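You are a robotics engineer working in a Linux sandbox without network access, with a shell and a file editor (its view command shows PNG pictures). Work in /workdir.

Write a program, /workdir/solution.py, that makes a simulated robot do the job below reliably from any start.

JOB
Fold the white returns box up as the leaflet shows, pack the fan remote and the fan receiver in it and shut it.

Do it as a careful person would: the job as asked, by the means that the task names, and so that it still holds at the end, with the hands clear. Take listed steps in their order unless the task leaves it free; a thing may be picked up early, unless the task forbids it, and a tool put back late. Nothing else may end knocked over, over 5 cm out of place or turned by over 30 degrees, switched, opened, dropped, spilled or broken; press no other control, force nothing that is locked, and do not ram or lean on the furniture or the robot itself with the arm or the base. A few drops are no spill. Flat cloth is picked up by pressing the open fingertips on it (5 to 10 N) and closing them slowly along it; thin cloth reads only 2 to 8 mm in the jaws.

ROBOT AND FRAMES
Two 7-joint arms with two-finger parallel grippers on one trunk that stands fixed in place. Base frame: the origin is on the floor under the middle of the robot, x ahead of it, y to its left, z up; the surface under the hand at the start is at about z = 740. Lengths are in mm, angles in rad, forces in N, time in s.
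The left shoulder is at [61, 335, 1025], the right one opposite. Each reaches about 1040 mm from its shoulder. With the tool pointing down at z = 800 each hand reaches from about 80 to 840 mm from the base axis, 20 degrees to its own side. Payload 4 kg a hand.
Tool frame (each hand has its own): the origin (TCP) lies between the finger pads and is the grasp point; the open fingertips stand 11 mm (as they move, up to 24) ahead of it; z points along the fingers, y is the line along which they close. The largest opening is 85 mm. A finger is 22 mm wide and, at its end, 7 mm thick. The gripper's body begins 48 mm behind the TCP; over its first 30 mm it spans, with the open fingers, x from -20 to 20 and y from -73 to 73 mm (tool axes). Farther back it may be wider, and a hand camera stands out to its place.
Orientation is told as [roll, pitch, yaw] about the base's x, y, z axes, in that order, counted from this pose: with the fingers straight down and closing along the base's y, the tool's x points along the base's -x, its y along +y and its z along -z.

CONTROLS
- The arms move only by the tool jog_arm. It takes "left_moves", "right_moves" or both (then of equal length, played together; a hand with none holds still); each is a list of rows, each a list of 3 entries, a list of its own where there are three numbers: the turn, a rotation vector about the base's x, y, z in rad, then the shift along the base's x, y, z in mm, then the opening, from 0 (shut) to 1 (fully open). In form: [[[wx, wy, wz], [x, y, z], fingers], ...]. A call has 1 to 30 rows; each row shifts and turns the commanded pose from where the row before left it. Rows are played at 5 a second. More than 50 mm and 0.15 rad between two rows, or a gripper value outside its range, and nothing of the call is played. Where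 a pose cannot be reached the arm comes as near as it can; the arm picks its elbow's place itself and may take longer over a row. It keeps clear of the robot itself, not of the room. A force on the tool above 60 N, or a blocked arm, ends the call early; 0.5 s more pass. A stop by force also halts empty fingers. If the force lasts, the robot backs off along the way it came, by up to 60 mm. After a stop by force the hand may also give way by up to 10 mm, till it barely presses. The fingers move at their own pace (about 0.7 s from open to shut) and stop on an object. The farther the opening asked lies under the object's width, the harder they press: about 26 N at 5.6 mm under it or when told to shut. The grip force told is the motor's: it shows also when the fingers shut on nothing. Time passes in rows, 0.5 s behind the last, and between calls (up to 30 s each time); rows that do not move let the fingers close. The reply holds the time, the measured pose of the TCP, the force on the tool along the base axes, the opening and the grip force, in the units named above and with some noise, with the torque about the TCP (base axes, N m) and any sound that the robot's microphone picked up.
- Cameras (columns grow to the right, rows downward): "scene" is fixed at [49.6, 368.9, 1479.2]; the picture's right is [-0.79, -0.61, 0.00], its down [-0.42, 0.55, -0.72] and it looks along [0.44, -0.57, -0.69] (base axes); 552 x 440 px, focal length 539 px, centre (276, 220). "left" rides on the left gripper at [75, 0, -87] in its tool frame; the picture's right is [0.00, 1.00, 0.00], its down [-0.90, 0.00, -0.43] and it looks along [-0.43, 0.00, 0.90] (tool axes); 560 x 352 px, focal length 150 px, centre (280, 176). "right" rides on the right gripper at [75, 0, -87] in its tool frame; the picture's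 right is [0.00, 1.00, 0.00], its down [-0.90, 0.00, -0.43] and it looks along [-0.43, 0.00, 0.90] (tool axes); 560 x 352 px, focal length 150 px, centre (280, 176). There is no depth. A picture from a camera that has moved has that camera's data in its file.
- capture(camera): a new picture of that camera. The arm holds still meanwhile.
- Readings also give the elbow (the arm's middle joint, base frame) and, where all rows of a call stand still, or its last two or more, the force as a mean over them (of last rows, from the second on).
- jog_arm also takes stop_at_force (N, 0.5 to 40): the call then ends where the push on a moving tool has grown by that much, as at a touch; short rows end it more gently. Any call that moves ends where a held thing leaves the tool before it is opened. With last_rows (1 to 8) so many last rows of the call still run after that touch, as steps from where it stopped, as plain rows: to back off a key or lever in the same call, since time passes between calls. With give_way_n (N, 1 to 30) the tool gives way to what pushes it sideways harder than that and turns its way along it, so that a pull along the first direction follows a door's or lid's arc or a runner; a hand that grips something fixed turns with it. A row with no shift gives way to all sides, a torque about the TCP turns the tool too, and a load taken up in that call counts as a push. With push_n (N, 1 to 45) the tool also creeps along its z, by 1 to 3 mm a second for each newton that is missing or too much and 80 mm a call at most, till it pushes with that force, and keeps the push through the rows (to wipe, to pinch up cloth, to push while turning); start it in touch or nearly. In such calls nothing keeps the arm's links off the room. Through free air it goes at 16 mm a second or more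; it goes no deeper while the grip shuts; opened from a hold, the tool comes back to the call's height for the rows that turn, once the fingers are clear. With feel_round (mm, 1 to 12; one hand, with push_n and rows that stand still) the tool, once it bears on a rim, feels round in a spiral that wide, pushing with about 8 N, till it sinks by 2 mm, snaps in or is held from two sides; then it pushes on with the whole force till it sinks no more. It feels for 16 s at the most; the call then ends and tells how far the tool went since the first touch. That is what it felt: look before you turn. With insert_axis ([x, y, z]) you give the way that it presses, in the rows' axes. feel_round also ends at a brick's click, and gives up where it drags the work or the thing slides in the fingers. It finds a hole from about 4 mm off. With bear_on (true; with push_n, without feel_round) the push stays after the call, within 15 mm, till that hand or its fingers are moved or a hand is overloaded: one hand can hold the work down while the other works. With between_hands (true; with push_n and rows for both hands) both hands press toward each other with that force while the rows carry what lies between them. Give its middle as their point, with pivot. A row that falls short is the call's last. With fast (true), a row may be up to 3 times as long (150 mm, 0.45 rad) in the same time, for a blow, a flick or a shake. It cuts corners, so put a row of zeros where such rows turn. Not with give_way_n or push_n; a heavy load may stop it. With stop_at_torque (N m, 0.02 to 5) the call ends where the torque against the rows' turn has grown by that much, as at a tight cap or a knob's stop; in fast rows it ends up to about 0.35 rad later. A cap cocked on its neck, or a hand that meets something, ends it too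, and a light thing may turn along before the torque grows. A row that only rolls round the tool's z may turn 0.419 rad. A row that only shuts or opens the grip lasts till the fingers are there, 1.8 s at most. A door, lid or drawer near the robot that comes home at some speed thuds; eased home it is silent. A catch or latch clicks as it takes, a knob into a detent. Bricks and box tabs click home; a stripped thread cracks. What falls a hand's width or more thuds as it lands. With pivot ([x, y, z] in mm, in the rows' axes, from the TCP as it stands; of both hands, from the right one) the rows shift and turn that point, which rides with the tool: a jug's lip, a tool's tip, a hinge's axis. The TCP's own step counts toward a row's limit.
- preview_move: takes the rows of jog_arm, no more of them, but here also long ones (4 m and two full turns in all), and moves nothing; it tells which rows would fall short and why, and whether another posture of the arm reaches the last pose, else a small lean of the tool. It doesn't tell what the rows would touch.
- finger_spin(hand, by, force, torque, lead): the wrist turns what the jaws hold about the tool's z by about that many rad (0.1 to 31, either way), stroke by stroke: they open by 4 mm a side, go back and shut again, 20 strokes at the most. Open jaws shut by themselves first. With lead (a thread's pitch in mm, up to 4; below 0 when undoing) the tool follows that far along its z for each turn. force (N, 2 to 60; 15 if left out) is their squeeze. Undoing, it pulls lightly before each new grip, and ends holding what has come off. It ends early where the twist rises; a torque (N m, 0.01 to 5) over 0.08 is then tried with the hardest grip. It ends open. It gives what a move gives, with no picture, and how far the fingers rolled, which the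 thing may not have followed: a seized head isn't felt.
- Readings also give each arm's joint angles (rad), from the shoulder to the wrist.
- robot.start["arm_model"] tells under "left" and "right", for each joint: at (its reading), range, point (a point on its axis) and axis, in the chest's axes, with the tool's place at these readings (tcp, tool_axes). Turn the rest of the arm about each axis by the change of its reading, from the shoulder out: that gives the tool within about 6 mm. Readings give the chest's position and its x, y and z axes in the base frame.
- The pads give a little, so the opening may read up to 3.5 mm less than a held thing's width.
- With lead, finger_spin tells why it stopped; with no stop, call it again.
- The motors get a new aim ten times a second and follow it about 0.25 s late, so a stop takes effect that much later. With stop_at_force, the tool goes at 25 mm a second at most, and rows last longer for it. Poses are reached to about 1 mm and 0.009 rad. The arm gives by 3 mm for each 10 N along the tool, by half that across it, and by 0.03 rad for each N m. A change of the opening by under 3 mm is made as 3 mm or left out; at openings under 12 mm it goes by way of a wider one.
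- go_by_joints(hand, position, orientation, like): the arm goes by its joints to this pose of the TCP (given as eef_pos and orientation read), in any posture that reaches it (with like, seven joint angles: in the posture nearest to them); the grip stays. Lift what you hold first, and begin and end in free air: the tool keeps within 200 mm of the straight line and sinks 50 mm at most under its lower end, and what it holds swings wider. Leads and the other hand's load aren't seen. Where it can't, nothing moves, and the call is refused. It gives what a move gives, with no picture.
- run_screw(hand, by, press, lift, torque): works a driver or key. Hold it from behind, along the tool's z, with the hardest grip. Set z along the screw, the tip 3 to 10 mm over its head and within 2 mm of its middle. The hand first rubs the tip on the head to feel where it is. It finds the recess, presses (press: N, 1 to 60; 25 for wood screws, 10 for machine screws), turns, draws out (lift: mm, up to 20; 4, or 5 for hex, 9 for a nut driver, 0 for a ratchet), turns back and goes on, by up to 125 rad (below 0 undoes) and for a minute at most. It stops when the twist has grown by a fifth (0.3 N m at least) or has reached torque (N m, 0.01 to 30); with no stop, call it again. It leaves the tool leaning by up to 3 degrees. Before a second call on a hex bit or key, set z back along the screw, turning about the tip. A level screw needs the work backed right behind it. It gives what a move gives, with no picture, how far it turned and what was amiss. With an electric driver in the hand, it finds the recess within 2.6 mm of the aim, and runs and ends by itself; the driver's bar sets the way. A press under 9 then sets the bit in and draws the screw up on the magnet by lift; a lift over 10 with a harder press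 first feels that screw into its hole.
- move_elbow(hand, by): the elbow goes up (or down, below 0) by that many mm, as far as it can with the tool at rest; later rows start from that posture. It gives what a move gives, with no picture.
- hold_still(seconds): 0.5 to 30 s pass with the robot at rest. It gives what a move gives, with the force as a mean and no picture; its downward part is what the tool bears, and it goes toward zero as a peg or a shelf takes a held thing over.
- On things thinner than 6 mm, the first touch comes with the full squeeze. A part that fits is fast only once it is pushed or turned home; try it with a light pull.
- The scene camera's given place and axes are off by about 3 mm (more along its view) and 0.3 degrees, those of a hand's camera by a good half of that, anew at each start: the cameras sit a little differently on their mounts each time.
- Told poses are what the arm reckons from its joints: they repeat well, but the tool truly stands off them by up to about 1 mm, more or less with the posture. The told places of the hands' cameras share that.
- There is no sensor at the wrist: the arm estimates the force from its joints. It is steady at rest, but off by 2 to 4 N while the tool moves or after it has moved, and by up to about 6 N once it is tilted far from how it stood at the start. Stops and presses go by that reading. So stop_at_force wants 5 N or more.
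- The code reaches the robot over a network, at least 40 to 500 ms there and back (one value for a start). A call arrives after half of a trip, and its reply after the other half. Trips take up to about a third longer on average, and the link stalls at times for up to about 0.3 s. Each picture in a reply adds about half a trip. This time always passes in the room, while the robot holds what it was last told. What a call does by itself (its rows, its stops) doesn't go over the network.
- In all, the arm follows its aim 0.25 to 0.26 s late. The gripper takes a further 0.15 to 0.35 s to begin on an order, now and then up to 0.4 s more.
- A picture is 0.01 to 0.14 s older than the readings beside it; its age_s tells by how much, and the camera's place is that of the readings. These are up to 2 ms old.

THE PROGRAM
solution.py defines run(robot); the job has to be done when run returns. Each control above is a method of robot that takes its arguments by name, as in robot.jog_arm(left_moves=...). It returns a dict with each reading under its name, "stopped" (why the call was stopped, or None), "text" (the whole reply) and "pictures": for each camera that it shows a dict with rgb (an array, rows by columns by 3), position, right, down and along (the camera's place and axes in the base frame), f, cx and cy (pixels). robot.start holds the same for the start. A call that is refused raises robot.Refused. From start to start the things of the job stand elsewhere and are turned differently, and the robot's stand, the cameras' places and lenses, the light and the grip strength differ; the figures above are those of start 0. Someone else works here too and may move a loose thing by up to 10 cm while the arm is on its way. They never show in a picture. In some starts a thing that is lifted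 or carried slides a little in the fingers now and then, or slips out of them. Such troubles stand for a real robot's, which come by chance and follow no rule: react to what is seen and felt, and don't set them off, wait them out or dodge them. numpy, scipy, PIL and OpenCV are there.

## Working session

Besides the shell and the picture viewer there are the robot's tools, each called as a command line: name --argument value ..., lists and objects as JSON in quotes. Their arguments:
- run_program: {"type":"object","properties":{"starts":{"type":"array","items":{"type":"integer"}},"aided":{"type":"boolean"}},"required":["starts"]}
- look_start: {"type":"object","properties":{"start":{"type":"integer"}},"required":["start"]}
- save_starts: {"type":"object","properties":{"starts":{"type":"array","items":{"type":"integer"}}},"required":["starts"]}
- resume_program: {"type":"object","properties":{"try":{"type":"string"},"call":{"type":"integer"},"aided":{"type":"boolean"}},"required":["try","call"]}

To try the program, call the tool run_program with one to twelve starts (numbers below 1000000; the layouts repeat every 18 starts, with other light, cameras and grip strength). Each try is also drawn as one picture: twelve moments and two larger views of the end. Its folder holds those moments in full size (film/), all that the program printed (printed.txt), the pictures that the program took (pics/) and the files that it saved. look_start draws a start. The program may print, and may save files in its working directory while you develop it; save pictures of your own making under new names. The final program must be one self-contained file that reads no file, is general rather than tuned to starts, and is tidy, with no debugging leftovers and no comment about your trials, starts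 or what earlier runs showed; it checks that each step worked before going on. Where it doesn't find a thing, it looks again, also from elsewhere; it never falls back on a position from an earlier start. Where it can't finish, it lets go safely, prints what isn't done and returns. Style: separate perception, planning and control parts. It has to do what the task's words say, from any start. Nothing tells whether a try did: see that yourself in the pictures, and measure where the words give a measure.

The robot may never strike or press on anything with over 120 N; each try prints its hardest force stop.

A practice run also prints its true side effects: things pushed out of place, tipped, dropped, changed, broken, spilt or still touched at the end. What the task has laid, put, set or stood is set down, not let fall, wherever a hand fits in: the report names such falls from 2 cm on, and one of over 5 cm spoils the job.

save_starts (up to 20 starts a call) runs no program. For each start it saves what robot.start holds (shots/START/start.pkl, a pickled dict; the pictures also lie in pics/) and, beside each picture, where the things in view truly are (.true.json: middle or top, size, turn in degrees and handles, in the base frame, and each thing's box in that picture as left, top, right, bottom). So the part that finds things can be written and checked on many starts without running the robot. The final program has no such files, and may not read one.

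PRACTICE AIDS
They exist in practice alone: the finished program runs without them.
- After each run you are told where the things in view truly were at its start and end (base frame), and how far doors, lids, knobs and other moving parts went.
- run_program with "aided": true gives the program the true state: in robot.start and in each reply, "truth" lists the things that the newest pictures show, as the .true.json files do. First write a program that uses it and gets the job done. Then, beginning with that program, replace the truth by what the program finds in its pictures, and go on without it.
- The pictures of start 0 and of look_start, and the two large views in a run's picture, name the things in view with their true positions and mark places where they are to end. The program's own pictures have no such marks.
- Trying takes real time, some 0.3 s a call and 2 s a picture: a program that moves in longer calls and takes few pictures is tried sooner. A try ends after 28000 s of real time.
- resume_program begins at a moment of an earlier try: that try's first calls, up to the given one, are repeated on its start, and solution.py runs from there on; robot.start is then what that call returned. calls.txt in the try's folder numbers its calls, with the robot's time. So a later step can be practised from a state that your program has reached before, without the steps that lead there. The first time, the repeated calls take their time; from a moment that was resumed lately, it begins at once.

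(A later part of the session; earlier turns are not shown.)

run_program --starts '[128,144,145,147,148,149,150,151,152,153,154,155]' --aided true

```text
start 128: the program ran to its end; ended at 494 s after 225 calls; force stops 0; side effects: none; picture: runs/056_start128/film.png
truly, at the start (base frame, mm): white returns box middle [410.0, -247.0, 741.0], turned 179.0 degrees; fan remote middle [614.0, 37.0, 748.0], turned 13.0 degrees; white returns box inside top [410.0, -249.0, 743.0], turned 179.0 degrees; fan receiver middle [355.0, 59.0, 749.0], turned 24.0 degrees; white returns box left lid wing middle [510.0, -453.0, 741.0], turned to 0.0 degrees (shut 90.0, open 0.0); box leaflet middle [730.0, -401.0, 873.0], turned -96.0 degrees; white returns box left back ear middle [522.0, -351.0, 741.0], turned to 0.0 degrees (shut 90.0, open 0.0); white returns box lid middle [408.0, -449.0, 741.0], turned to 0.0 degrees (shut 90.0, open 0.0); white returns box back wall middle [409.0, -351.0, 741.0], turned to -0.0 degrees (shut 90.0, open 0.0); white returns box lid flap middle [407.0, -542.0, 741.0], turned to 0.0 degrees (shut 90.0, open 0.0); white returns box left side middle [523.0, -248.0, 741.0], turned to -0.0 degrees (shut 90.0, open 0.0); white returns box right lid wing middle [305.0, -451.0, 741.0], turned to 0.0 degrees (shut 90.0, open 0.0); white returns box right back ear middle [296.0, -349.0, 741.0], turned to 0.0 degrees (shut 90.0, open 0.0); white returns box left front ear middle [524.0, -146.0, 741.0], turned to -0.0 degrees (shut 90.0, open 0.0); white returns box inner wall middle [411.0, -85.0, 741.0], turned to -0.0 degrees (shut 90.0, open 0.0); white returns box wall top middle [411.0, -114.0, 741.0], turned to -0.0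 degrees (shut 90.0, open 0.0)
truly, at the end (base frame, mm): white returns box wall top middle [462.0, 90.0, 795.0], turned to 85.6 degrees (shut 90.0, open 0.0); white returns box front wall middle [462.0, 94.0, 768.0], turned to 89.5 degrees (shut 90.0, open 0.0); white returns box lid flap middle [463.0, 83.0, 773.0], turned to 89.8 degrees (shut 90.0, open 0.0); white returns box inner wall middle [462.0, 87.0, 769.0], turned to 93.6 degrees (shut 90.0, open 0.0); white returns box back wall middle [466.0, -60.0, 768.0], turned to 89.7 degrees (shut 90.0, open 0.0); white returns box left front ear middle [520.0, 92.0, 768.0], turned to 89.6 degrees (shut 90.0, open 0.0); white returns box lid middle [464.0, 12.0, 795.0], turned to 90.3 degrees (shut 90.0, open 0.0); white returns box right lid wing middle [382.0, 13.0, 774.0], turned to 89.6 degrees (shut 90.0, open 0.0); white returns box right side middle [377.0, 15.0, 768.0], turned to 89.2 degrees (shut 90.0, open 0.0); white returns box left lid wing middle [546.0, 17.0, 774.0], turned to 90.5 degrees (shut 90.0, open 0.0); white returns box left side middle [551.0, 19.0, 768.0], turned to 89.2 degrees (shut 90.0, open 0.0); box leaflet middle [730.0, -401.0, 873.0], turned -96.0 degrees
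truly, parts that move: white returns box left lid wing turns from 90 (shut) to 0 (open) degrees: 0 at the start, 0 to 166.4 on the way, 90.5 at the end; white returns box left back ear turns from 90 (shut) to 0 (open) degrees: 0 at the start, -10.7 to 172 on the way, 89.6 at the end; white returns box lid turns from 90 (shut) to 0 (open) degrees: 0 at the start, 0 to 90.3 on the way, 90.3 at the end; white returns box back wall turns from 90 (shut) to 0 (open) degrees: -0 at the start, -0 to 90.5 on the way, 89.7 at the end; white returns box lid flap turns from 90 (shut) to 0 (open) degrees: 0 at the start, 0 to 105.6 on the way, 89.8 at the end; white returns box left side turns from 90 (shut) to 0 (open) degrees: -0 at the start, -0 to 139.8 on the way, 89.2 at the end; white returns box right lid wing turns from 90 (shut) to 0 (open) degrees: 0 at the start, 0 to 164.4 on the way, 89.6 at the end; white returns box right back ear turns from 90 (shut) to 0 (open) degrees: 0 at the start, -12.5 to 172 on the way, 89.6 at the end
The box is folded, packed and shut.
real 2501 angles B=0 FRONT=90 WT=86 IW=94 BW=90 LID=90 FLAP=90 FS=89 FW=90 FBE=90 FFE=90 NS=89 NW=90 NBE=90 NFE=90

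start 144: the program ran to its end; ended at 621 s after 239 calls; force stops 0; side effects: none; picture: runs/056_start144/film.png
truly, at the start (base frame, mm): white returns box middle [525.0, -221.0, 741.0], turned 139.0 degrees; fan remote middle [618.0, 21.0, 748.0], turned 68.0 degrees; white returns box inside top [524.0, -222.0, 743.0], turned 139.0 degrees; fan receiver middle [406.0, 103.0, 749.0], turned 107.0 degrees; white returns box back wall middle [458.0, -299.0, 741.0], turned to -0.0 degrees (shut 90.0, open 0.0); white returns box left back ear middle [544.0, -372.0, 741.0], turned to 0.0 degrees (shut 90.0, open 0.0); white returns box left side middle [611.0, -294.0, 741.0], turned to -0.0 degrees (shut 90.0, open 0.0); white returns box lid middle [394.0, -373.0, 741.0], turned to 0.0 degrees (shut 90.0, open 0.0); white returns box left lid wing middle [469.0, -442.0, 741.0], turned to 0.0 degrees (shut 90.0, open 0.0); white returns box right back ear middle [373.0, -225.0, 741.0], turned to 0.0 degrees (shut 90.0, open 0.0); white returns box right side middle [439.0, -147.0, 741.0], turned to -0.0 degrees (shut 90.0, open 0.0); white returns box front wall middle [592.0, -142.0, 741.0], turned to -0.0 degrees (shut 90.0, open 0.0); white returns box right lid wing middle [314.0, -309.0, 741.0], turned to 0.0 degrees (shut 90.0, open 0.0); white returns box left front ear middle [678.0, -217.0, 741.0], turned to -0.0 degrees (shut 90.0, open 0.0); white returns box wall top middle [612.0, -120.0, 741.0], turned to -0.0 degrees (shut 90.0, open 0.0); white returns box lid flap middle [333.0, -444.0, 741.0], turned to 0.0 degrees (shut 90.0, open 0.0)
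truly, at the end (base frame, mm): white returns box wall top middle [481.0, 84.0, 795.0], turned to 84.3 degrees (shut 90.0, open 0.0); white returns box front wall middle [481.0, 87.0, 768.0], turned to 89.5 degrees (shut 90.0, open 0.0); white returns box lid flap middle [481.0, 75.0, 772.0], turned to 87.3 degrees (shut 90.0, open 0.0); white returns box inner wall middle [481.0, 80.0, 769.0], turned to 94.8 degrees (shut 90.0, open 0.0); white returns box back wall middle [485.0, -68.0, 768.0], turned to 87.6 degrees (shut 90.0, open 0.0); white returns box lid middle [483.0, 3.0, 794.0], turned to 92.4 degrees (shut 90.0, open 0.0); white returns box right lid wing middle [402.0, 4.0, 774.0], turned to 92.5 degrees (shut 90.0, open 0.0); white returns box right side middle [396.0, 8.0, 768.0], turned to 89.3 degrees (shut 90.0, open 0.0); white returns box left lid wing middle [565.0, 8.0, 774.0], turned to 90.1 degrees (shut 90.0, open 0.0); white returns box left side middle [569.0, 12.0, 768.0], turned to 89.3 degrees (shut 90.0, open 0.0); box leaflet middle [848.0, -296.0, 873.0], turned -94.0 degrees
truly, parts that move: white returns box back wall turns from 90 (shut) to 0 (open) degrees: -0 at the start, -0 to 90.5 on the way, 87.6 at the end; white returns box left back ear turns from 90 (shut) to 0 (open) degrees: 0 at the start, -9.5 to 172 on the way, 89.6 at the end; white returns box left side turns from 90 (shut) to 0 (open) degrees: -0 at the start, -0 to 139.2 on the way, 89.3 at the end; white returns box lid turns from 90 (shut) to 0 (open) degrees: 0 at the start, 0 to 92.4 on the way, 92.4 at the end; white returns box left lid wing turns from 90 (shut) to 0 (open) degrees: 0 at the start, 0 to 162.2 on the way, 90.1 at the end; white returns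 box right back ear turns from 90 (shut) to 0 (open) degrees: 0 at the start, -11.4 to 172 on the way, 89.6 at the end; white returns box right side turns from 90 (shut) to 0 (open) degrees: -0 at the start, -0 to 140.2 on the way, 89.3 at the end; white returns box front wall turns from 90 (shut) to 0 (open) degrees: -0 at the start, -0 to 91.1 on the way, 89.5 at the end
  failed: the fan remote does not stay where it was seen
retry clear_work_place  0 # 20
retry lay_ready  0 # 44
The box is folded, packed and shut.
real 3111 angles B=0 FRONT=90 WT=84 IW=95 BW=88 LID=92 FLAP=87 FS=89 FW=90 FBE=90 FFE=90 NS=89 NW=92 NBE=90 NFE=90

start 145: the program ran to its end; ended at 504 s after 232 calls; force stops 0; side effects: none; picture: runs/056_start145/film.png
truly, at the start (base frame, mm): white returns box middle [533.0, -245.0, 741.0], turned 145.0 degrees; fan remote middle [580.0, 7.0, 748.0], turned -75.0 degrees; white returns box inside top [532.0, -246.0, 743.0], turned 145.0 degrees; fan receiver middle [406.0, 124.0, 749.0], turned -164.0 degrees; white returns box back wall middle [475.0, -330.0, 741.0], turned to -0.0 degrees (shut 90.0, open 0.0); white returns box left back ear middle [568.0, -393.0, 741.0], turned to 0.0 degrees (shut 90.0, open 0.0); white returns box left side middle [627.0, -309.0, 741.0], turned to -0.0 degrees (shut 90.0, open 0.0); white returns box lid middle [419.0, -410.0, 741.0], turned to 0.0 degrees (shut 90.0, open 0.0); white returns box left lid wing middle [502.0, -471.0, 741.0], turned to 0.0 degrees (shut 90.0, open 0.0); white returns box right back ear middle [382.0, -265.0, 741.0], turned to 0.0 degrees (shut 90.0, open 0.0); white returns box right side middle [440.0, -180.0, 741.0], turned to -0.0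 degrees (shut 90.0, open 0.0); white returns box front wall middle [592.0, -160.0, 741.0], turned to -0.0 degrees (shut 90.0, open 0.0); white returns box left front ear middle [685.0, -224.0, 741.0], turned to -0.0 degrees (shut 90.0, open 0.0); white returns box right lid wing middle [333.0, -355.0, 741.0], turned to 0.0 degrees (shut 90.0, open 0.0); white returns box wall top middle [609.0, -135.0, 741.0], turned to -0.0 degrees (shut 90.0, open 0.0); white returns box lid flap middle [366.0, -487.0, 741.0], turned to 0.0 degrees (shut 90.0, open 0.0)
truly, at the end (base frame, mm): white returns box wall top middle [481.0, 87.0, 795.0], turned to 83.6 degrees (shut 90.0, open 0.0); white returns box front wall middle [481.0, 90.0, 768.0], turned to 89.5 degrees (shut 90.0, open 0.0); white returns box lid flap middle [481.0, 78.0, 772.0], turned to 87.7 degrees (shut 90.0, open 0.0); white returns box inner wall middle [481.0, 83.0, 769.0], turned to 95.6 degrees (shut 90.0, open 0.0); white returns box back wall middle [486.0, -64.0, 768.0], turned to 88.2 degrees (shut 90.0, open 0.0); white returns box lid middle [483.0, 6.0, 794.0], turned to 92.1 degrees (shut 90.0, open 0.0); white returns box right lid wing middle [401.0, 7.0, 774.0], turned to 89.7 degrees (shut 90.0, open 0.0); white returns box right side middle [396.0, 10.0, 768.0], turned to 89.3 degrees (shut 90.0, open 0.0); white returns box left lid wing middle [566.0, 12.0, 774.0], turned to 88.6 degrees (shut 90.0, open 0.0); white returns box left side middle [570.0, 16.0, 768.0], turned to 89.3 degrees (shut 90.0, open 0.0)
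truly, parts that move: white returns box back wall turns from 90 (shut) to 0 (open) degrees: -0 at the start, -0 to 90.5 on the way, 88.2 at the end; white returns box left back ear turns from 90 (shut) to 0 (open) degrees: 0 at the start, -8.4 to 172 on the way, 89.5 at the end; white returns box left side turns from 90 (shut) to 0 (open) degrees: -0 at the start, -0 to 138.7 on the way, 89.3 at the end; white returns box lid turns from 90 (shut) to 0 (open) degrees: 0 at the start, 0 to 92.1 on the way, 92.1 at the end; white returns box left lid wing turns from 90 (shut) to 0 (open) degrees: 0 at the start, 0 to 163.3 on the way, 88.6 at the end; white returns box right back ear turns from 90 (shut) to 0 (open) degrees: 0 at the start, -12.8 to 172 on the way, 89.5 at the end; white returns box right side turns from 90 (shut) to 0 (open) degrees: -0 at the start, -0 to 140.8 on the way, 89.3 at the end; white returns box front wall turns from 90 (shut) to 0 (open) degrees: -0 at the start, -0 to 90.6 on the way, 89.5 at the end
retry lay_ready  0 # 37
The box is folded, packed and shut.
real 2538 angles B=0 FRONT=90 WT=84 IW=96 BW=88 LID=92 FLAP=88 FS=89 FW=89 FBE=90 FFE=90 NS=89 NW=90 NBE=90 NFE=90

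start 147: the program ran to its end; ended at 520 s after 233 calls; force stops 0; side effects: none; picture: runs/056_start147/film.png
truly, at the start (base frame, mm): white returns box middle [375.0, -408.0, 741.0], turned -160.0 degrees; fan remote middle [459.0, -66.0, 748.0], turned 89.0 degrees; white returns box inside top [376.0, -410.0, 743.0], turned -160.0 degrees; fan receiver middle [577.0, 136.0, 749.0], turned 109.0 degrees; white returns box back wall middle [410.0, -505.0, 741.0], turned to -0.0 degrees (shut 90.0, open 0.0); white returns box lid middle [443.0, -598.0, 741.0], turned to 0.0 degrees (shut 90.0, open 0.0); white returns box right back ear middle [304.0, -543.0, 741.0], turned to 0.0 degrees (shut 90.0, open 0.0); white returns box left back ear middle [516.0, -466.0, 741.0], turned to 0.0 degrees (shut 90.0, open 0.0); white returns box right lid wing middle [348.0, -635.0, 741.0], turned to 0.0 degrees (shut 90.0, open 0.0); white returns box left lid wing middle [541.0, -566.0, 741.0], turned to 0.0 degrees (shut 90.0, open 0.0); white returns box right side middle [269.0, -446.0, 741.0], turned to -0.0 degrees (shut 90.0, open 0.0); white returns box left side middle [482.0, -370.0, 741.0], turned to -0.0 degrees (shut 90.0, open 0.0); white returns box lid flap middle [475.0, -685.0, 741.0], turned to 0.0 degrees (shut 90.0, open 0.0); white returns box front wall middle [341.0, -311.0, 741.0], turned to -0.0 degrees (shut 90.0, open 0.0); white returns box right front ear middle [234.0, -350.0, 741.0], turned to -0.0 degrees (shut 90.0, open 0.0); white returns box wall top middle [330.0, -283.0, 741.0], turned to -0.0 degrees (shut 90.0, open 0.0)
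truly, at the end (base frame, mm): white returns box wall top middle [429.0, 88.0, 795.0], turned to 83.2 degrees (shut 90.0, open 0.0); white returns box front wall middle [429.0, 91.0, 768.0], turned to 89.5 degrees (shut 90.0, open 0.0); white returns box lid flap middle [429.0, 79.0, 773.0], turned to 87.5 degrees (shut 90.0, open 0.0); white returns box inner wall middle [429.0, 84.0, 769.0], turned to 96.0 degrees (shut 90.0, open 0.0); white returns box back wall middle [433.0, -63.0, 768.0], turned to 87.6 degrees (shut 90.0, open 0.0); white returns box lid middle [431.0, 7.0, 795.0], turned to 92.3 degrees (shut 90.0, open 0.0); white returns box right lid wing middle [349.0, 8.0, 774.0], turned to 90.0 degrees (shut 90.0, open 0.0); white returns box right side middle [344.0, 12.0, 768.0], turned to 89.3 degrees (shut 90.0, open 0.0); white returns box left lid wing middle [513.0, 13.0, 774.0], turned to 89.6 degrees (shut 90.0, open 0.0); white returns box left side middle [518.0, 17.0, 768.0], turned to 89.3 degrees (shut 90.0, open 0.0); box leaflet middle [720.0, -309.0, 873.0], turned -86.0 degrees
truly, parts that move: white returns box back wall turns from 90 (shut) to 0 (open) degrees: -0 at the start, -0 to 90.5 on the way, 87.6 at the end; white returns box lid turns from 90 (shut) to 0 (open) degrees: 0 at the start, 0 to 92.3 on the way, 92.3 at the end; white returns box right back ear turns from 90 (shut) to 0 (open) degrees: 0 at the start, -12.3 to 172 on the way, 89.6 at the end; white returns box left back ear turns from 90 (shut) to 0 (open) degrees: 0 at the start, -9.6 to 172 on the way, 89.6 at the end; white returns box right lid wing turns from 90 (shut) to 0 (open) degrees: 0 at the start, 0 to 165.3 on the way, 90 at the end; white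 returns box left lid wing turns from 90 (shut) to 0 (open) degrees: 0 at the start, 0 to 164.4 on the way, 89.6 at the end; white returns box right side turns from 90 (shut) to 0 (open) degrees: -0 at the start, -0 to 140.6 on the way, 89.3 at the end; white returns box left side turns from 90 (shut) to 0 (open) degrees: -0 at the start, -0 to 139.3 on the way, 89.3 at the end
retry lay_ready  0 # 38
The box is folded, packed and shut.
real 2556 angles B=0 FRONT=90 WT=83 IW=96 BW=88 LID=92 FLAP=88 FS=89 FW=90 FBE=90 FFE=90 NS=89 NW=90 NBE=90 NFE=90

start 148: the program ran to its end; ended at 515 s after 230 calls; force stops 0; side effects: none; picture: runs/056_start148/film.png
truly, at the start (base frame, mm): white returns box middle [409.0, -276.0, 741.0], turned -158.0 degrees; fan remote middle [477.0, -4.0, 748.0], turned -112.0 degrees; white returns box inside top [409.0, -277.0, 743.0], turned -158.0 degrees; fan receiver middle [595.0, 105.0, 749.0], turned -131.0 degrees; white returns box back wall middle [447.0, -372.0, 741.0], turned to -0.0 degrees (shut 90.0, open 0.0); white returns box lid middle [483.0, -463.0, 741.0], turned to 0.0 degrees (shut 90.0, open 0.0); white returns box left back ear middle [552.0, -329.0, 741.0], turned to 0.0 degrees (shut 90.0, open 0.0); white returns box left lid wing middle [579.0, -428.0, 741.0], turned to 0.0 degrees (shut 90.0, open 0.0); white returns box right back ear middle [341.0, -413.0, 741.0], turned to 0.0 degrees (shut 90.0, open 0.0); white returns box right lid wing middle [389.0, -503.0, 741.0], turned to 0.0 degrees (shut 90.0, open 0.0); box leaflet middle [722.0, -387.0, 873.0], turned -73.0 degrees; white returns box lid flap middle [517.0, -550.0, 741.0], turned to 0.0 degrees (shut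 90.0, open 0.0); white returns box left side middle [514.0, -234.0, 741.0], turned to -0.0 degrees (shut 90.0, open 0.0); white returns box right side middle [304.0, -317.0, 741.0], turned to -0.0 degrees (shut 90.0, open 0.0); white returns box front wall middle [371.0, -180.0, 741.0], turned to -0.0 degrees (shut 90.0, open 0.0); white returns box left front ear middle [476.0, -139.0, 741.0], turned to -0.0 degrees (shut 90.0, open 0.0)
truly, at the end (base frame, mm): white returns box wall top middle [402.0, 83.0, 795.0], turned to 83.5 degrees (shut 90.0, open 0.0); white returns box lid flap middle [402.0, 74.0, 774.0], turned to 87.8 degrees (shut 90.0, open 0.0); white returns box front wall middle [402.0, 86.0, 768.0], turned to 89.5 degrees (shut 90.0, open 0.0); white returns box inner wall middle [402.0, 79.0, 769.0], turned to 95.7 degrees (shut 90.0, open 0.0); white returns box back wall middle [407.0, -69.0, 768.0], turned to 87.6 degrees (shut 90.0, open 0.0); white returns box lid middle [404.0, 2.0, 795.0], turned to 91.9 degrees (shut 90.0, open 0.0); white returns box right lid wing middle [322.0, 3.0, 775.0], turned to 89.4 degrees (shut 90.0, open 0.0); white returns box right side middle [317.0, 7.0, 768.0], turned to 89.2 degrees (shut 90.0, open 0.0); white returns box left lid wing middle [486.0, 8.0, 775.0], turned to 89.6 degrees (shut 90.0, open 0.0); white returns box left side middle [491.0, 12.0, 768.0], turned to 89.2 degrees (shut 90.0, open 0.0); box leaflet middle [722.0, -387.0, 873.0], turned -73.0 degrees
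truly, parts that move: white returns box back wall turns from 90 (shut) to 0 (open) degrees: -0 at the start, -0 to 90.5 on the way, 87.6 at the end; white returns box lid turns from 90 (shut) to 0 (open) degrees: 0 at the start, 0 to 91.9 on the way, 91.9 at the end; white returns box left back ear turns from 90 (shut) to 0 (open) degrees: 0 at the start, -11.4 to 172 on the way, 89.6 at the end; white returns box left lid wing turns from 90 (shut) to 0 (open) degrees: 0 at the start, 0 to 165.1 on the way, 89.6 at the end; white returns box right back ear turns from 90 (shut) to 0 (open) degrees: 0 at the start, -13.4 to 172 on the way, 89.6 at the end; white returns box right lid wing turns from 90 (shut) to 0 (open) degrees: 0 at the start, 0 to 164.9 on the way, 89.4 at the end; white returns box lid flap turns from 90 (shut) to 0 (open) degrees: 0 at the start, 0 to 105.9 on the way, 87.8 at the end; white returns box left side turns from 90 (shut) to 0 (open) degrees: -0 at the start, -0 to 140.1 on the way, 89.2 at the end
retry lay_ready  0 # 37
The box is folded, packed and shut.
real 2658 angles B=0 FRONT=90 WT=84 IW=96 BW=88 LID=92 FLAP=88 FS=89 FW=90 FBE=90 FFE=90 NS=89 NW=89 NBE=90 NFE=90

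start 149: the program ran to its end; ended at 510 s after 223 calls; force stops 0; side effects: none; picture: runs/056_start149/film.png
truly, at the start (base frame, mm): white returns box middle [447.0, -110.0, 741.0], turned -152.0 degrees; fan remote middle [395.0, 141.0, 748.0], turned 152.0 degrees; white returns box inside top [447.0, -112.0, 743.0], turned -152.0 degrees; fan receiver middle [625.0, 156.0, 749.0], turned -103.0 degrees; white returns box back wall middle [494.0, -202.0, 741.0], turned to -0.0 degrees (shut 90.0, open 0.0); white returns box lid middle [540.0, -289.0, 741.0], turned to 0.0 degrees (shut 90.0, open 0.0); white returns box right lid wing middle [451.0, -339.0, 741.0], turned to 0.0 degrees (shut 90.0, open 0.0); white returns box right back ear middle [394.0, -254.0, 741.0], turned to 0.0 degrees (shut 90.0, open 0.0); white returns box lid flap middle [583.0, -372.0, 741.0], turned to 0.0 degrees (shut 90.0, open 0.0); white returns box left lid wing middle [632.0, -244.0, 741.0], turned to 0.0 degrees (shut 90.0, open 0.0); white returns box right side middle [346.0, -163.0, 741.0], turned to 0.0 degrees (shut 90.0, open 0.0); white returns box left back ear middle [594.0, -149.0, 741.0], turned to 0.0 degrees (shut 90.0, open 0.0); white returns box left front ear middle [499.0, 33.0, 741.0], turned to -0.0 degrees (shut 90.0, open 0.0); white returns box inner wall middle [371.0, 34.0, 741.0], turned to -0.0 degrees (shut 90.0, open 0.0); white returns box wall top middle [385.0, 8.0, 741.0], turned to -0.0 degrees (shut 90.0, open 0.0); white returns box front wall middle [399.0, -19.0, 741.0], turned to -0.0 degrees (shut 90.0, open 0.0)
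truly, at the end (base frame, mm): white returns box wall top middle [468.0, 82.0, 795.0], turned to 82.9 degrees (shut 90.0, open 0.0); white returns box front wall middle [467.0, 85.0, 768.0], turned to 89.5 degrees (shut 90.0, open 0.0); white returns box lid flap middle [468.0, 74.0, 773.0], turned to 87.6 degrees (shut 90.0, open 0.0); white returns box inner wall middle [468.0, 78.0, 769.0], turned to 96.2 degrees (shut 90.0, open 0.0); white returns box back wall middle [482.0, -69.0, 768.0], turned to 87.6 degrees (shut 90.0, open 0.0); white returns box left front ear middle [525.0, 87.0, 768.0], turned to 89.6 degrees (shut 90.0, open 0.0); white returns box lid middle [475.0, 2.0, 795.0], turned to 92.1 degrees (shut 90.0, open 0.0); white returns box right lid wing middle [393.0, -3.0, 775.0], turned to 90.1 degrees (shut 90.0, open 0.0); white returns box right side middle [388.0, 0.0, 768.0], turned to 89.3 degrees (shut 90.0, open 0.0); white returns box left lid wing middle [557.0, 13.0, 775.0], turned to 90.0 degrees (shut 90.0, open 0.0); white returns box left side middle [561.0, 17.0, 768.0], turned to 89.3 degrees (shut 90.0, open 0.0); box leaflet middle [811.0, -86.0, 873.0], turned -86.0 degrees
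truly, parts that move: white returns box back wall turns from 90 (shut) to 0 (open) degrees: -0 at the start, -0 to 90.5 on the way, 87.6 at the end; white returns box lid turns from 90 (shut) to 0 (open) degrees: 0 at the start, 0 to 92.1 on the way, 92.1 at the end; white returns box right lid wing turns from 90 (shut) to 0 (open) degrees: 0 at the start, 0 to 165.8 on the way, 90.1 at the end; white returns box right back ear turns from 90 (shut) to 0 (open) degrees: 0 at the start, -12.1 to 172 on the way, 89.4 at the end; white returns box lid flap turns from 90 (shut) to 0 (open) degrees: 0 at the start, 0 to 104.9 on the way, 87.6 at the end; white returns box left lid wing turns from 90 (shut) to 0 (open) degrees: 0 at the start, 0 to 165 on the way, 90 at the end; white returns box right side turns from 90 (shut) to 0 (open) degrees: 0 at the start, 0 to 140.5 on the way, 89.3 at the end; white returns box left back ear turns from 90 (shut) to 0 (open) degrees: 0 at the start, -10 to 172 on the way, 89.4 at the end
The box is folded, packed and shut.
real 2562 angles B=0 FRONT=90 WT=83 IW=96 BW=88 LID=92 FLAP=88 FS=89 FW=90 FBE=89 FFE=90 NS=89 NW=90 NBE=89 NFE=90

start 150: the program ran to its end; ended at 478 s after 224 calls; force stops 0; side effects: none; picture: runs/056_start150/film.png
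truly, at the start (base frame, mm): white returns box middle [385.0, -211.0, 741.0], turned -174.0 degrees; fan remote middle [295.0, 85.0, 748.0], turned 86.0 degrees; white returns box inside top [385.0, -212.0, 743.0], turned -174.0 degrees; fan receiver middle [345.0, 279.0, 749.0], turned -31.0 degrees; white returns box left side middle [497.0, -198.0, 741.0], turned to -0.0 degrees (shut 90.0, open 0.0); white returns box left back ear middle [508.0, -300.0, 741.0], turned to 0.0 degrees (shut 90.0, open 0.0); box leaflet middle [727.0, -239.0, 873.0], turned -88.0 degrees; white returns box left front ear middle [486.0, -96.0, 741.0], turned to -0.0 degrees (shut 90.0, open 0.0); white returns box back wall middle [396.0, -313.0, 741.0], turned to -0.0 degrees (shut 90.0, open 0.0); white returns box front wall middle [373.0, -108.0, 741.0], turned to -0.0 degrees (shut 90.0, open 0.0); white returns box left lid wing middle [509.0, -403.0, 741.0], turned to 0.0 degrees (shut 90.0, open 0.0); white returns box wall top middle [370.0, -78.0, 741.0], turned to -0.0 degrees (shut 90.0, open 0.0); white returns box lid middle [407.0, -411.0, 741.0], turned to 0.0 degrees (shut 90.0, open 0.0); white returns box inner wall middle [367.0, -49.0, 741.0], turned to -0.0 degrees (shut 90.0, open 0.0); white returns box right side middle [272.0, -223.0, 741.0], turned to -0.0 degrees (shut 90.0, open 0.0); white returns box right back ear middle [283.0, -325.0, 741.0], turned to 0.0 degrees (shut 90.0, open 0.0)
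truly, at the end (base frame, mm): white returns box wall top middle [436.0, 84.0, 795.0], turned to 85.2 degrees (shut 90.0, open 0.0); white returns box front wall middle [436.0, 87.0, 768.0], turned to 89.5 degrees (shut 90.0, open 0.0); white returns box lid flap middle [437.0, 76.0, 773.0], turned to 87.5 degrees (shut 90.0, open 0.0); white returns box inner wall middle [437.0, 80.0, 769.0], turned to 94.0 degrees (shut 90.0, open 0.0); white returns box back wall middle [444.0, -67.0, 768.0], turned to 87.6 degrees (shut 90.0, open 0.0); white returns box lid middle [441.0, 3.0, 795.0], turned to 92.2 degrees (shut 90.0, open 0.0); white returns box right lid wing middle [358.0, 2.0, 775.0], turned to 89.8 degrees (shut 90.0, open 0.0); white returns box right side middle [353.0, 6.0, 768.0], turned to 89.3 degrees (shut 90.0, open 0.0); white returns box left lid wing middle [523.0, 11.0, 775.0], turned to 88.5 degrees (shut 90.0, open 0.0); white returns box left side middle [527.0, 15.0, 768.0], turned to 89.3 degrees (shut 90.0, open 0.0); box leaflet middle [727.0, -239.0, 873.0], turned -88.0 degrees
truly, parts that move: white returns box left side turns from 90 (shut) to 0 (open) degrees: -0 at the start, -0 to 140.1 on the way, 89.3 at the end; white returns box left back ear turns from 90 (shut) to 0 (open) degrees: 0 at the start, -11.3 to 172 on the way, 89.4 at the end; white returns box left front ear turns from 90 (shut) to 0 (open) degrees: -0 at the start, -11.3 to 172 on the way, 89.6 at the end; white returns box back wall turns from 90 (shut) to 0 (open) degrees: -0 at the start, -0 to 90.5 on the way, 87.6 at the end; white returns box front wall turns from 90 (shut) to 0 (open) degrees: -0 at the start, -0 to 91 on the way, 89.5 at the end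; white returns box left lid wing turns from 90 (shut) to 0 (open) degrees: 0 at the start, 0 to 163.7 on the way, 88.5 at the end; white returns box wall top turns from 90 (shut) to 0 (open) degrees: -0 at the start, -0.1 to 86.5 on the way, 85.2 at the end; white returns box lid turns from 90 (shut) to 0 (open) degrees: 0 at the start, 0 to 92.2 on the way, 92.2 at the end
The box is folded, packed and shut.
real 2539 angles B=0 FRONT=90 WT=85 IW=94 BW=88 LID=92 FLAP=88 FS=89 FW=88 FBE=89 FFE=90 NS=89 NW=90 NBE=89 NFE=90

start 151: the program ran to its end; ended at 577 s after 225 calls; force stops 0; side effects: none; picture: runs/056_start151/film.png
truly, at the start (base frame, mm): white returns box middle [500.0, -250.0, 741.0], turned 169.0 degrees; fan remote middle [578.0, 10.0, 748.0], turned 62.0 degrees; white returns box inside top [500.0, -251.0, 743.0], turned 169.0 degrees; fan receiver middle [631.0, 224.0, 749.0], turned -33.0 degrees; white returns box inner wall middle [533.0, -90.0, 741.0], turned to -0.0 degrees (shut 90.0, open 0.0); white returns box right side middle [389.0, -227.0, 741.0], turned to -0.0 degrees (shut 90.0, open 0.0); white returns box wall top middle [527.0, -119.0, 741.0], turned to -0.0 degrees (shut 90.0, open 0.0); white returns box back wall middle [480.0, -351.0, 741.0], turned to -0.0 degrees (shut 90.0, open 0.0); white returns box front wall middle [521.0, -149.0, 741.0], turned to -0.0 degrees (shut 90.0, open 0.0); white returns box left side middle [611.0, -272.0, 741.0], turned to -0.0 degrees (shut 90.0, open 0.0); white returns box right back ear middle [369.0, -328.0, 741.0], turned to 0.0 degrees (shut 90.0, open 0.0); white returns box right front ear middle [410.0, -127.0, 741.0], turned to -0.0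 degrees (shut 90.0, open 0.0); white returns box left back ear middle [591.0, -373.0, 741.0], turned to 0.0 degrees (shut 90.0, open 0.0); white returns box left front ear middle [631.0, -172.0, 741.0], turned to -0.0 degrees (shut 90.0, open 0.0); white returns box lid middle [460.0, -447.0, 741.0], turned to 0.0 degrees (shut 90.0, open 0.0); white returns box right lid wing middle [360.0, -430.0, 741.0], turned to 0.0 degrees (shut 90.0, open 0.0)
truly, at the end (base frame, mm): white returns box wall top middle [481.0, 83.0, 795.0], turned to 84.7 degrees (shut 90.0, open 0.0); white returns box front wall middle [481.0, 86.0, 768.0], turned to 89.5 degrees (shut 90.0, open 0.0); white returns box lid flap middle [481.0, 75.0, 773.0], turned to 87.4 degrees (shut 90.0, open 0.0); white returns box inner wall middle [481.0, 79.0, 769.0], turned to 94.5 degrees (shut 90.0, open 0.0); white returns box back wall middle [485.0, -68.0, 768.0], turned to 87.6 degrees (shut 90.0, open 0.0); white returns box left front ear middle [538.0, 84.0, 768.0], turned to 89.6 degrees (shut 90.0, open 0.0); white returns box lid middle [483.0, 2.0, 795.0], turned to 92.3 degrees (shut 90.0, open 0.0); white returns box right lid wing middle [402.0, 4.0, 774.0], turned to 91.9 degrees (shut 90.0, open 0.0); white returns box right side middle [396.0, 7.0, 768.0], turned to 89.3 degrees (shut 90.0, open 0.0); white returns box left lid wing middle [565.0, 8.0, 774.0], turned to 90.5 degrees (shut 90.0, open 0.0); white returns box left side middle [570.0, 12.0, 768.0], turned to 89.3 degrees (shut 90.0, open 0.0); box leaflet middle [826.0, -249.0, 873.0], turned -76.0 degrees
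truly, parts that move: white returns box inner wall turns from 90 (shut) to 0 (open) degrees: -0 at the start, -0 to 122 on the way, 94.5 at the end; white returns box right side turns from 90 (shut) to 0 (open) degrees: -0 at the start, -0 to 141.2 on the way, 89.3 at the end; white returns box wall top turns from 90 (shut) to 0 (open) degrees: -0 at the start, -0.1 to 86 on the way, 84.7 at the end; white returns box back wall turns from 90 (shut) to 0 (open) degrees: -0 at the start, -0 to 90.5 on the way, 87.6 at the end; white returns box front wall turns from 90 (shut) to 0 (open) degrees: -0 at the start, -0 to 91.8 on the way, 89.5 at the end; white returns box left side turns from 90 (shut) to 0 (open) degrees: -0 at the start, -0 to 138.4 on the way, 89.3 at the end; white returns box right back ear turns from 90 (shut) to 0 (open) degrees: 0 at the start, -13.6 to 172 on the way, 89.5 at the end; white returns box right front ear turns from 90 (shut) to 0 (open) degrees: -0 at the start, -13.6 to 172 on the way, 89.6 at the end
The box is folded, packed and shut.
real 2880 angles B=0 FRONT=90 WT=85 IW=94 BW=88 LID=92 FLAP=87 FS=89 FW=90 FBE=90 FFE=90 NS=89 NW=92 NBE=90 NFE=90

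start 152: the program ran to its end; ended at 546 s after 242 calls; force stops 0; side effects: none; picture: runs/056_start152/film.png
truly, at the start (base frame, mm): white returns box middle [587.0, -195.0, 741.0], turned 155.0 degrees; fan remote middle [725.0, 81.0, 748.0], turned -100.0 degrees; white returns box inside top [587.0, -197.0, 743.0], turned 155.0 degrees; fan receiver middle [532.0, 200.0, 749.0], turned -32.0 degrees; white returns box back wall middle [543.0, -288.0, 741.0], turned to -0.0 degrees (shut 90.0, open 0.0); white returns box lid middle [501.0, -377.0, 741.0], turned to 0.0 degrees (shut 90.0, open 0.0); white returns box right lid wing middle [407.0, -336.0, 741.0], turned to 0.0 degrees (shut 90.0, open 0.0); white returns box right back ear middle [441.0, -239.0, 741.0], turned to 0.0 degrees (shut 90.0, open 0.0); white returns box left lid wing middle [592.0, -424.0, 741.0], turned to 0.0 degrees (shut 90.0, open 0.0); white returns box lid flap middle [461.0, -461.0, 741.0], turned to 0.0 degrees (shut 90.0, open 0.0); white returns box left back ear middle [645.0, -336.0, 741.0], turned to 0.0 degrees (shut 90.0, open 0.0); white returns box right side middle [485.0, -146.0, 741.0], turned to -0.0 degrees (shut 90.0, open 0.0); white returns box left side middle [690.0, -244.0, 741.0], turned to -0.0 degrees (shut 90.0, open 0.0); white returns box front wall middle [632.0, -102.0, 741.0], turned to -0.0 degrees (shut 90.0, open 0.0); white returns box right front ear middle [529.0, -54.0, 741.0], turned to -0.0 degrees (shut 90.0, open 0.0); white returns box wall top middle [645.0, -75.0, 741.0], turned to -0.0 degrees (shut 90.0, open 0.0)
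truly, at the end (base frame, mm): white returns box wall top middle [474.0, 87.0, 795.0], turned to 86.0 degrees (shut 90.0, open 0.0); white returns box lid flap middle [474.0, 79.0, 774.0], turned to 88.9 degrees (shut 90.0, open 0.0); white returns box front wall middle [474.0, 90.0, 768.0], turned to 89.5 degrees (shut 90.0, open 0.0); white returns box inner wall middle [474.0, 83.0, 769.0], turned to 93.2 degrees (shut 90.0, open 0.0); white returns box back wall middle [481.0, -64.0, 768.0], turned to 88.5 degrees (shut 90.0, open 0.0); white returns box lid middle [477.0, 7.0, 795.0], turned to 91.0 degrees (shut 90.0, open 0.0); white returns box right lid wing middle [395.0, 7.0, 775.0], turned to 89.0 degrees (shut 90.0, open 0.0); white returns box right side middle [390.0, 9.0, 768.0], turned to 89.2 degrees (shut 90.0, open 0.0); white returns box left lid wing middle [557.0, 14.0, 775.0], turned to 94.7 degrees (shut 90.0, open 0.0); white returns box left side middle [564.0, 17.0, 768.0], turned to 89.2 degrees (shut 90.0, open 0.0); box leaflet middle [869.0, -224.0, 873.0], turned -83.0 degrees
truly, parts that move: white returns box back wall turns from 90 (shut) to 0 (open) degrees: -0 at the start, -0 to 90.5 on the way, 88.5 at the end; white returns box lid turns from 90 (shut) to 0 (open) degrees: 0 at the start, 0 to 91 on the way, 91 at the end; white returns box right lid wing turns from 90 (shut) to 0 (open) degrees: 0 at the start, 0 to 163.2 on the way, 89 at the end; white returns box right back ear turns from 90 (shut) to 0 (open) degrees: 0 at the start, -11 to 172 on the way, 89.5 at the end; white returns box left lid wing turns from 90 (shut) to 0 (open) degrees: 0 at the start, 0 to 162 on the way, 94.7 at the end; white returns box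 lid flap turns from 90 (shut) to 0 (open) degrees: 0 at the start, 0 to 106.6 on the way, 88.9 at the end; white returns box left back ear turns from 90 (shut) to 0 (open) degrees: 0 at the start, -10.6 to 172 on the way, 89.5 at the end; white returns box right side turns from 90 (shut) to 0 (open) degrees: -0 at the start, -0 to 140 on the way, 89.2 at the end
retry lay_ready  0 # 37
retry wing far 0 # 170
The box is folded, packed and shut.
real 2907 angles B=0 FRONT=90 WT=86 IW=93 BW=88 LID=91 FLAP=89 FS=89 FW=95 FBE=90 FFE=90 NS=89 NW=89 NBE=90 NFE=90

start 153: the program ran to its end; ended at 537 s after 244 calls; force stops 1, the hardest at 60 N; side effects: none; picture: runs/056_start153/film.png
truly, at the start (base frame, mm): white returns box middle [370.0, -334.0, 741.0], turned 166.0 degrees; fan remote middle [480.0, -44.0, 748.0], turned -92.0 degrees; white returns box inside top [370.0, -336.0, 743.0], turned 166.0 degrees; fan receiver middle [433.0, 189.0, 749.0], turned 129.0 degrees; white returns box left back ear middle [455.0, -461.0, 741.0], turned to 0.0 degrees (shut 90.0, open 0.0); white returns box left lid wing middle [421.0, -557.0, 741.0], turned to 0.0 degrees (shut 90.0, open 0.0); white returns box left side middle [480.0, -361.0, 741.0], turned to -0.0 degrees (shut 90.0, open 0.0); white returns box lid middle [322.0, -530.0, 741.0], turned to 0.0 degrees (shut 90.0, open 0.0); white returns box back wall middle [346.0, -435.0, 741.0], turned to -0.0 degrees (shut 90.0, open 0.0); white returns box inner wall middle [409.0, -176.0, 741.0], turned to -0.0 degrees (shut 90.0, open 0.0); box leaflet middle [739.0, -332.0, 873.0], turned -87.0 degrees; white returns box lid flap middle [300.0, -620.0, 741.0], turned to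 0.0 degrees (shut 90.0, open 0.0); white returns box wall top middle [402.0, -205.0, 741.0], turned to -0.0 degrees (shut 90.0, open 0.0); white returns box left front ear middle [505.0, -262.0, 741.0], turned to -0.0 degrees (shut 90.0, open 0.0); white returns box front wall middle [395.0, -234.0, 741.0], turned to -0.0 degrees (shut 90.0, open 0.0); white returns box right front ear middle [285.0, -208.0, 741.0], turned to -0.0 degrees (shut 90.0, open 0.0)
truly, at the end (base frame, mm): white returns box wall top middle [460.0, 82.0, 795.0], turned to 85.1 degrees (shut 90.0, open 0.0); white returns box front wall middle [460.0, 85.0, 768.0], turned to 89.5 degrees (shut 90.0, open 0.0); white returns box lid flap middle [460.0, 74.0, 772.0], turned to 87.9 degrees (shut 90.0, open 0.0); white returns box inner wall middle [460.0, 78.0, 769.0], turned to 94.1 degrees (shut 90.0, open 0.0); white returns box back wall middle [459.0, -69.0, 768.0], turned to 88.2 degrees (shut 90.0, open 0.0); white returns box left front ear middle [517.0, 81.0, 768.0], turned to 89.6 degrees (shut 90.0, open 0.0); white returns box lid middle [459.0, 2.0, 794.0], turned to 91.9 degrees (shut 90.0, open 0.0); white returns box right lid wing middle [377.0, 6.0, 774.0], turned to 90.3 degrees (shut 90.0, open 0.0); white returns box right side middle [372.0, 9.0, 768.0], turned to 89.3 degrees (shut 90.0, open 0.0); white returns box left lid wing middle [542.0, 4.0, 774.0], turned to 88.9 degrees (shut 90.0, open 0.0); white returns box left side middle [546.0, 7.0, 768.0], turned to 89.3 degrees (shut 90.0, open 0.0); box leaflet middle [739.0, -332.0, 873.0], turned -87.0 degrees
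truly, parts that move: white returns box left back ear turns from 90 (shut) to 0 (open) degrees: 0 at the start, -10.9 to 172 on the way, 89.5 at the end; white returns box left lid wing turns from 90 (shut) to 0 (open) degrees: 0 at the start, 0 to 163.7 on the way, 88.9 at the end; white returns box left side turns from 90 (shut) to 0 (open) degrees: -0 at the start, -0 to 139.9 on the way, 89.3 at the end; white returns box lid turns from 90 (shut) to 0 (open) degrees: 0 at the start, 0 to 91.9 on the way, 91.9 at the end; white returns box back wall turns from 90 (shut) to 0 (open) degrees: -0 at the start, -0 to 90.5 on the way, 88.2 at the end; white returns box inner wall turns from 90 (shut) to 0 (open) degrees: -0 at the start, -0 to 119.8 on the way, 94.1 at the end; white returns box lid flap turns from 90 (shut) to 0 (open) degrees: 0 at the start, 0 to 105.3 on the way, 87.9 at the end; white returns box wall top turns from 90 (shut) to 0 (open) degrees: -0 at the start, -0.2 to 86.1 on the way, 85.1 at the end
  failed: stopped in row 8 (right hand): the force on the tool passed its limit at 60 N (t
retry lay_ready  0 # 33
  failed: the fan receiver does not stay where it was seen
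retry pack fan receiver 0 # 190
The box is folded, packed and shut.
real 2788 angles B=0 FRONT=90 WT=85 IW=94 BW=88 LID=92 FLAP=88 FS=89 FW=89 FBE=90 FFE=90 NS=89 NW=90 NBE=90 NFE=90

start 154: the program ran to its end; ended at 492 s after 232 calls; force stops 0; side effects: none; picture: runs/056_start154/film.png
truly, at the start (base frame, mm): white returns box middle [480.0, -197.0, 741.0], turned 142.0 degrees; fan remote middle [516.0, 171.0, 748.0], turned 85.0 degrees; white returns box inside top [479.0, -198.0, 743.0], turned 142.0 degrees; fan receiver middle [342.0, 135.0, 749.0], turned 45.0 degrees; white returns box right front ear middle [455.0, -46.0, 741.0], turned to -0.0 degrees (shut 90.0, open 0.0); white returns box inner wall middle [581.0, -70.0, 741.0], turned to -0.0 degrees (shut 90.0, open 0.0); white returns box left side middle [569.0, -267.0, 741.0], turned to -0.0 degrees (shut 90.0, open 0.0); white returns box back wall middle [416.0, -278.0, 741.0], turned to -0.0 degrees (shut 90.0, open 0.0); white returns box left back ear middle [505.0, -348.0, 741.0], turned to 0.0 degrees (shut 90.0, open 0.0); white returns box wall top middle [563.0, -93.0, 741.0], turned to -0.0 degrees (shut 90.0, open 0.0); white returns box front wall middle [544.0, -116.0, 741.0], turned to -0.0 degrees (shut 90.0, open 0.0); white returns box right side middle [392.0, -127.0, 741.0], turned to -0.0 degrees (shut 90.0, open 0.0); white returns box left front ear middle [632.0, -187.0, 741.0], turned to -0.0 degrees (shut 90.0, open 0.0); white returns box right back ear middle [328.0, -207.0, 741.0], turned to 0.0 degrees (shut 90.0, open 0.0); white returns box lid middle [355.0, -355.0, 741.0], turned to 0.0 degrees (shut 90.0, open 0.0);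 white returns box left lid wing middle [433.0, -421.0, 741.0], turned to 0.0 degrees (shut 90.0, open 0.0)
truly, at the end (base frame, mm): white returns box wall top middle [480.0, 85.0, 795.0], turned to 84.5 degrees (shut 90.0, open 0.0); white returns box front wall middle [480.0, 88.0, 768.0], turned to 89.5 degrees (shut 90.0, open 0.0); white returns box lid flap middle [481.0, 76.0, 773.0], turned to 87.4 degrees (shut 90.0, open 0.0); white returns box inner wall middle [480.0, 81.0, 769.0], turned to 94.7 degrees (shut 90.0, open 0.0); white returns box back wall middle [484.0, -66.0, 768.0], turned to 87.6 degrees (shut 90.0, open 0.0); white returns box lid middle [483.0, 4.0, 795.0], turned to 92.3 degrees (shut 90.0, open 0.0); white returns box right lid wing middle [400.0, 5.0, 774.0], turned to 89.0 degrees (shut 90.0, open 0.0); white returns box right side middle [396.0, 9.0, 768.0], turned to 89.3 degrees (shut 90.0, open 0.0); white returns box left lid wing middle [565.0, 10.0, 774.0], turned to 88.0 degrees (shut 90.0, open 0.0); white returns box left side middle [569.0, 14.0, 768.0], turned to 89.3 degrees (shut 90.0, open 0.0); box leaflet middle [787.0, -181.0, 873.0], turned -89.0 degrees
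truly, parts that move: white returns box right front ear turns from 90 (shut) to 0 (open) degrees: -0 at the start, -12 to 172 on the way, 89.6 at the end; white returns box inner wall turns from 90 (shut) to 0 (open) degrees: -0 at the start, -0 to 121.6 on the way, 94.7 at the end; white returns box left side turns from 90 (shut) to 0 (open) degrees: -0 at the start, -0 to 138.4 on the way, 89.3 at the end; white returns box back wall turns from 90 (shut) to 0 (open) degrees: -0 at the start, -0 to 90.5 on the way, 87.6 at the end; white returns box left back ear turns from 90 (shut) to 0 (open) degrees: 0 at the start, -7.8 to 172 on the way, 89.4 at the end; white returns box wall top turns from 90 (shut) to 0 (open) degrees: -0 at the start, -0.1 to 85.9 on the way, 84.5 at the end; white returns box front wall turns from 90 (shut) to 0 (open) degrees: -0 at the start, -0 to 91.6 on the way, 89.5 at the end; white returns box right side turns from 90 (shut) to 0 (open) degrees: -0 at the start, -0 to 140.4 on the way, 89.3 at the end
retry lay_ready  0 # 37
The box is folded, packed and shut.
real 2501 angles B=0 FRONT=90 WT=84 IW=95 BW=88 LID=92 FLAP=87 FS=89 FW=88 FBE=89 FFE=90 NS=89 NW=89 NBE=89 NFE=90

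start 155: the program ran to its end; ended at 521 s after 224 calls; force stops 0; side effects: none; picture: runs/056_start155/film.png
truly, at the start (base frame, mm): white returns box middle [447.0, -336.0, 741.0], turned 179.0 degrees; fan remote middle [427.0, -89.0, 748.0], turned -52.0 degrees; white returns box inside top [447.0, -338.0, 743.0], turned 179.0 degrees; fan receiver middle [623.0, -18.0, 749.0], turned -42.0 degrees; white returns box lid middle [442.0, -537.0, 741.0], turned to 0.0 degrees (shut 90.0, open 0.0); white returns box back wall middle [444.0, -439.0, 741.0], turned to -0.0 degrees (shut 90.0, open 0.0); white returns box right lid wing middle [340.0, -538.0, 741.0], turned to 0.0 degrees (shut 90.0, open 0.0); white returns box left lid wing middle [544.0, -543.0, 741.0], turned to 0.0 degrees (shut 90.0, open 0.0); white returns box lid flap middle [440.0, -631.0, 741.0], turned to 0.0 degrees (shut 90.0, open 0.0); white returns box right back ear middle [331.0, -436.0, 741.0], turned to 0.0 degrees (shut 90.0, open 0.0); white returns box left back ear middle [557.0, -441.0, 741.0], turned to 0.0 degrees (shut 90.0, open 0.0); white returns box right side middle [334.0, -333.0, 741.0], turned to -0.0 degrees (shut 90.0, open 0.0); white returns box left side middle [560.0, -339.0, 741.0], turned to -0.0 degrees (shut 90.0, open 0.0); white returns box front wall middle [449.0, -233.0, 741.0], turned to -0.0 degrees (shut 90.0, open 0.0); white returns box right front ear middle [336.0, -231.0, 741.0], turned to -0.0 degrees (shut 90.0, open 0.0); white returns box left front ear middle [562.0, -236.0, 741.0], turned to -0.0 degrees (shut 90.0, open 0.0)
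truly, at the end (base frame, mm): white returns box wall top middle [477.0, 77.0, 795.0], turned to 83.9 degrees (shut 90.0, open 0.0); white returns box front wall middle [477.0, 80.0, 768.0], turned to 89.5 degrees (shut 90.0, open 0.0); white returns box lid flap middle [477.0, 69.0, 772.0], turned to 87.7 degrees (shut 90.0, open 0.0); white returns box inner wall middle [477.0, 73.0, 769.0], turned to 95.3 degrees (shut 90.0, open 0.0); white returns box back wall middle [482.0, -74.0, 768.0], turned to 87.9 degrees (shut 90.0, open 0.0); white returns box left front ear middle [535.0, 79.0, 768.0], turned to 89.6 degrees (shut 90.0, open 0.0); white returns box lid middle [480.0, -3.0, 794.0], turned to 92.1 degrees (shut 90.0, open 0.0); white returns box right side middle [393.0, 1.0, 768.0], turned to 89.3 degrees (shut 90.0, open 0.0); white returns box left lid wing middle [561.0, 3.0, 774.0], turned to 90.9 degrees (shut 90.0, open 0.0); white returns box left side middle [566.0, 6.0, 768.0], turned to 89.3 degrees (shut 90.0, open 0.0); box leaflet middle [825.0, -376.0, 873.0], turned -87.0 degrees
truly, parts that move: white returns box lid turns from 90 (shut) to 0 (open) degrees: 0 at the start, 0 to 92.1 on the way, 92.1 at the end; white returns box back wall turns from 90 (shut) to 0 (open) degrees: -0 at the start, -0 to 90.5 on the way, 87.9 at the end; white returns box right lid wing turns from 90 (shut) to 0 (open) degrees: 0 at the start, 0 to 164 on the way, 90 at the end; white returns box left lid wing turns from 90 (shut) to 0 (open) degrees: 0 at the start, 0 to 166.6 on the way, 90.9 at the end; white returns box lid flap turns from 90 (shut) to 0 (open) degrees: 0 at the start, 0 to 104.6 on the way, 87.7 at the end; white returns box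 right back ear turns from 90 (shut) to 0 (open) degrees: 0 at the start, -11.5 to 172 on the way, 89.5 at the end; white returns box left back ear turns from 90 (shut) to 0 (open) degrees: 0 at the start, -11.1 to 172 on the way, 89.5 at the end; white returns box right side turns from 90 (shut) to 0 (open) degrees: -0 at the start, -0 to 140.2 on the way, 89.3 at the end
The box is folded, packed and shut.
real 2538 angles B=0 FRONT=90 WT=84 IW=95 BW=88 LID=92 FLAP=88 FS=89 FW=91 FBE=90 FFE=90 NS=89 NW=90 NBE=90 NFE=90
```

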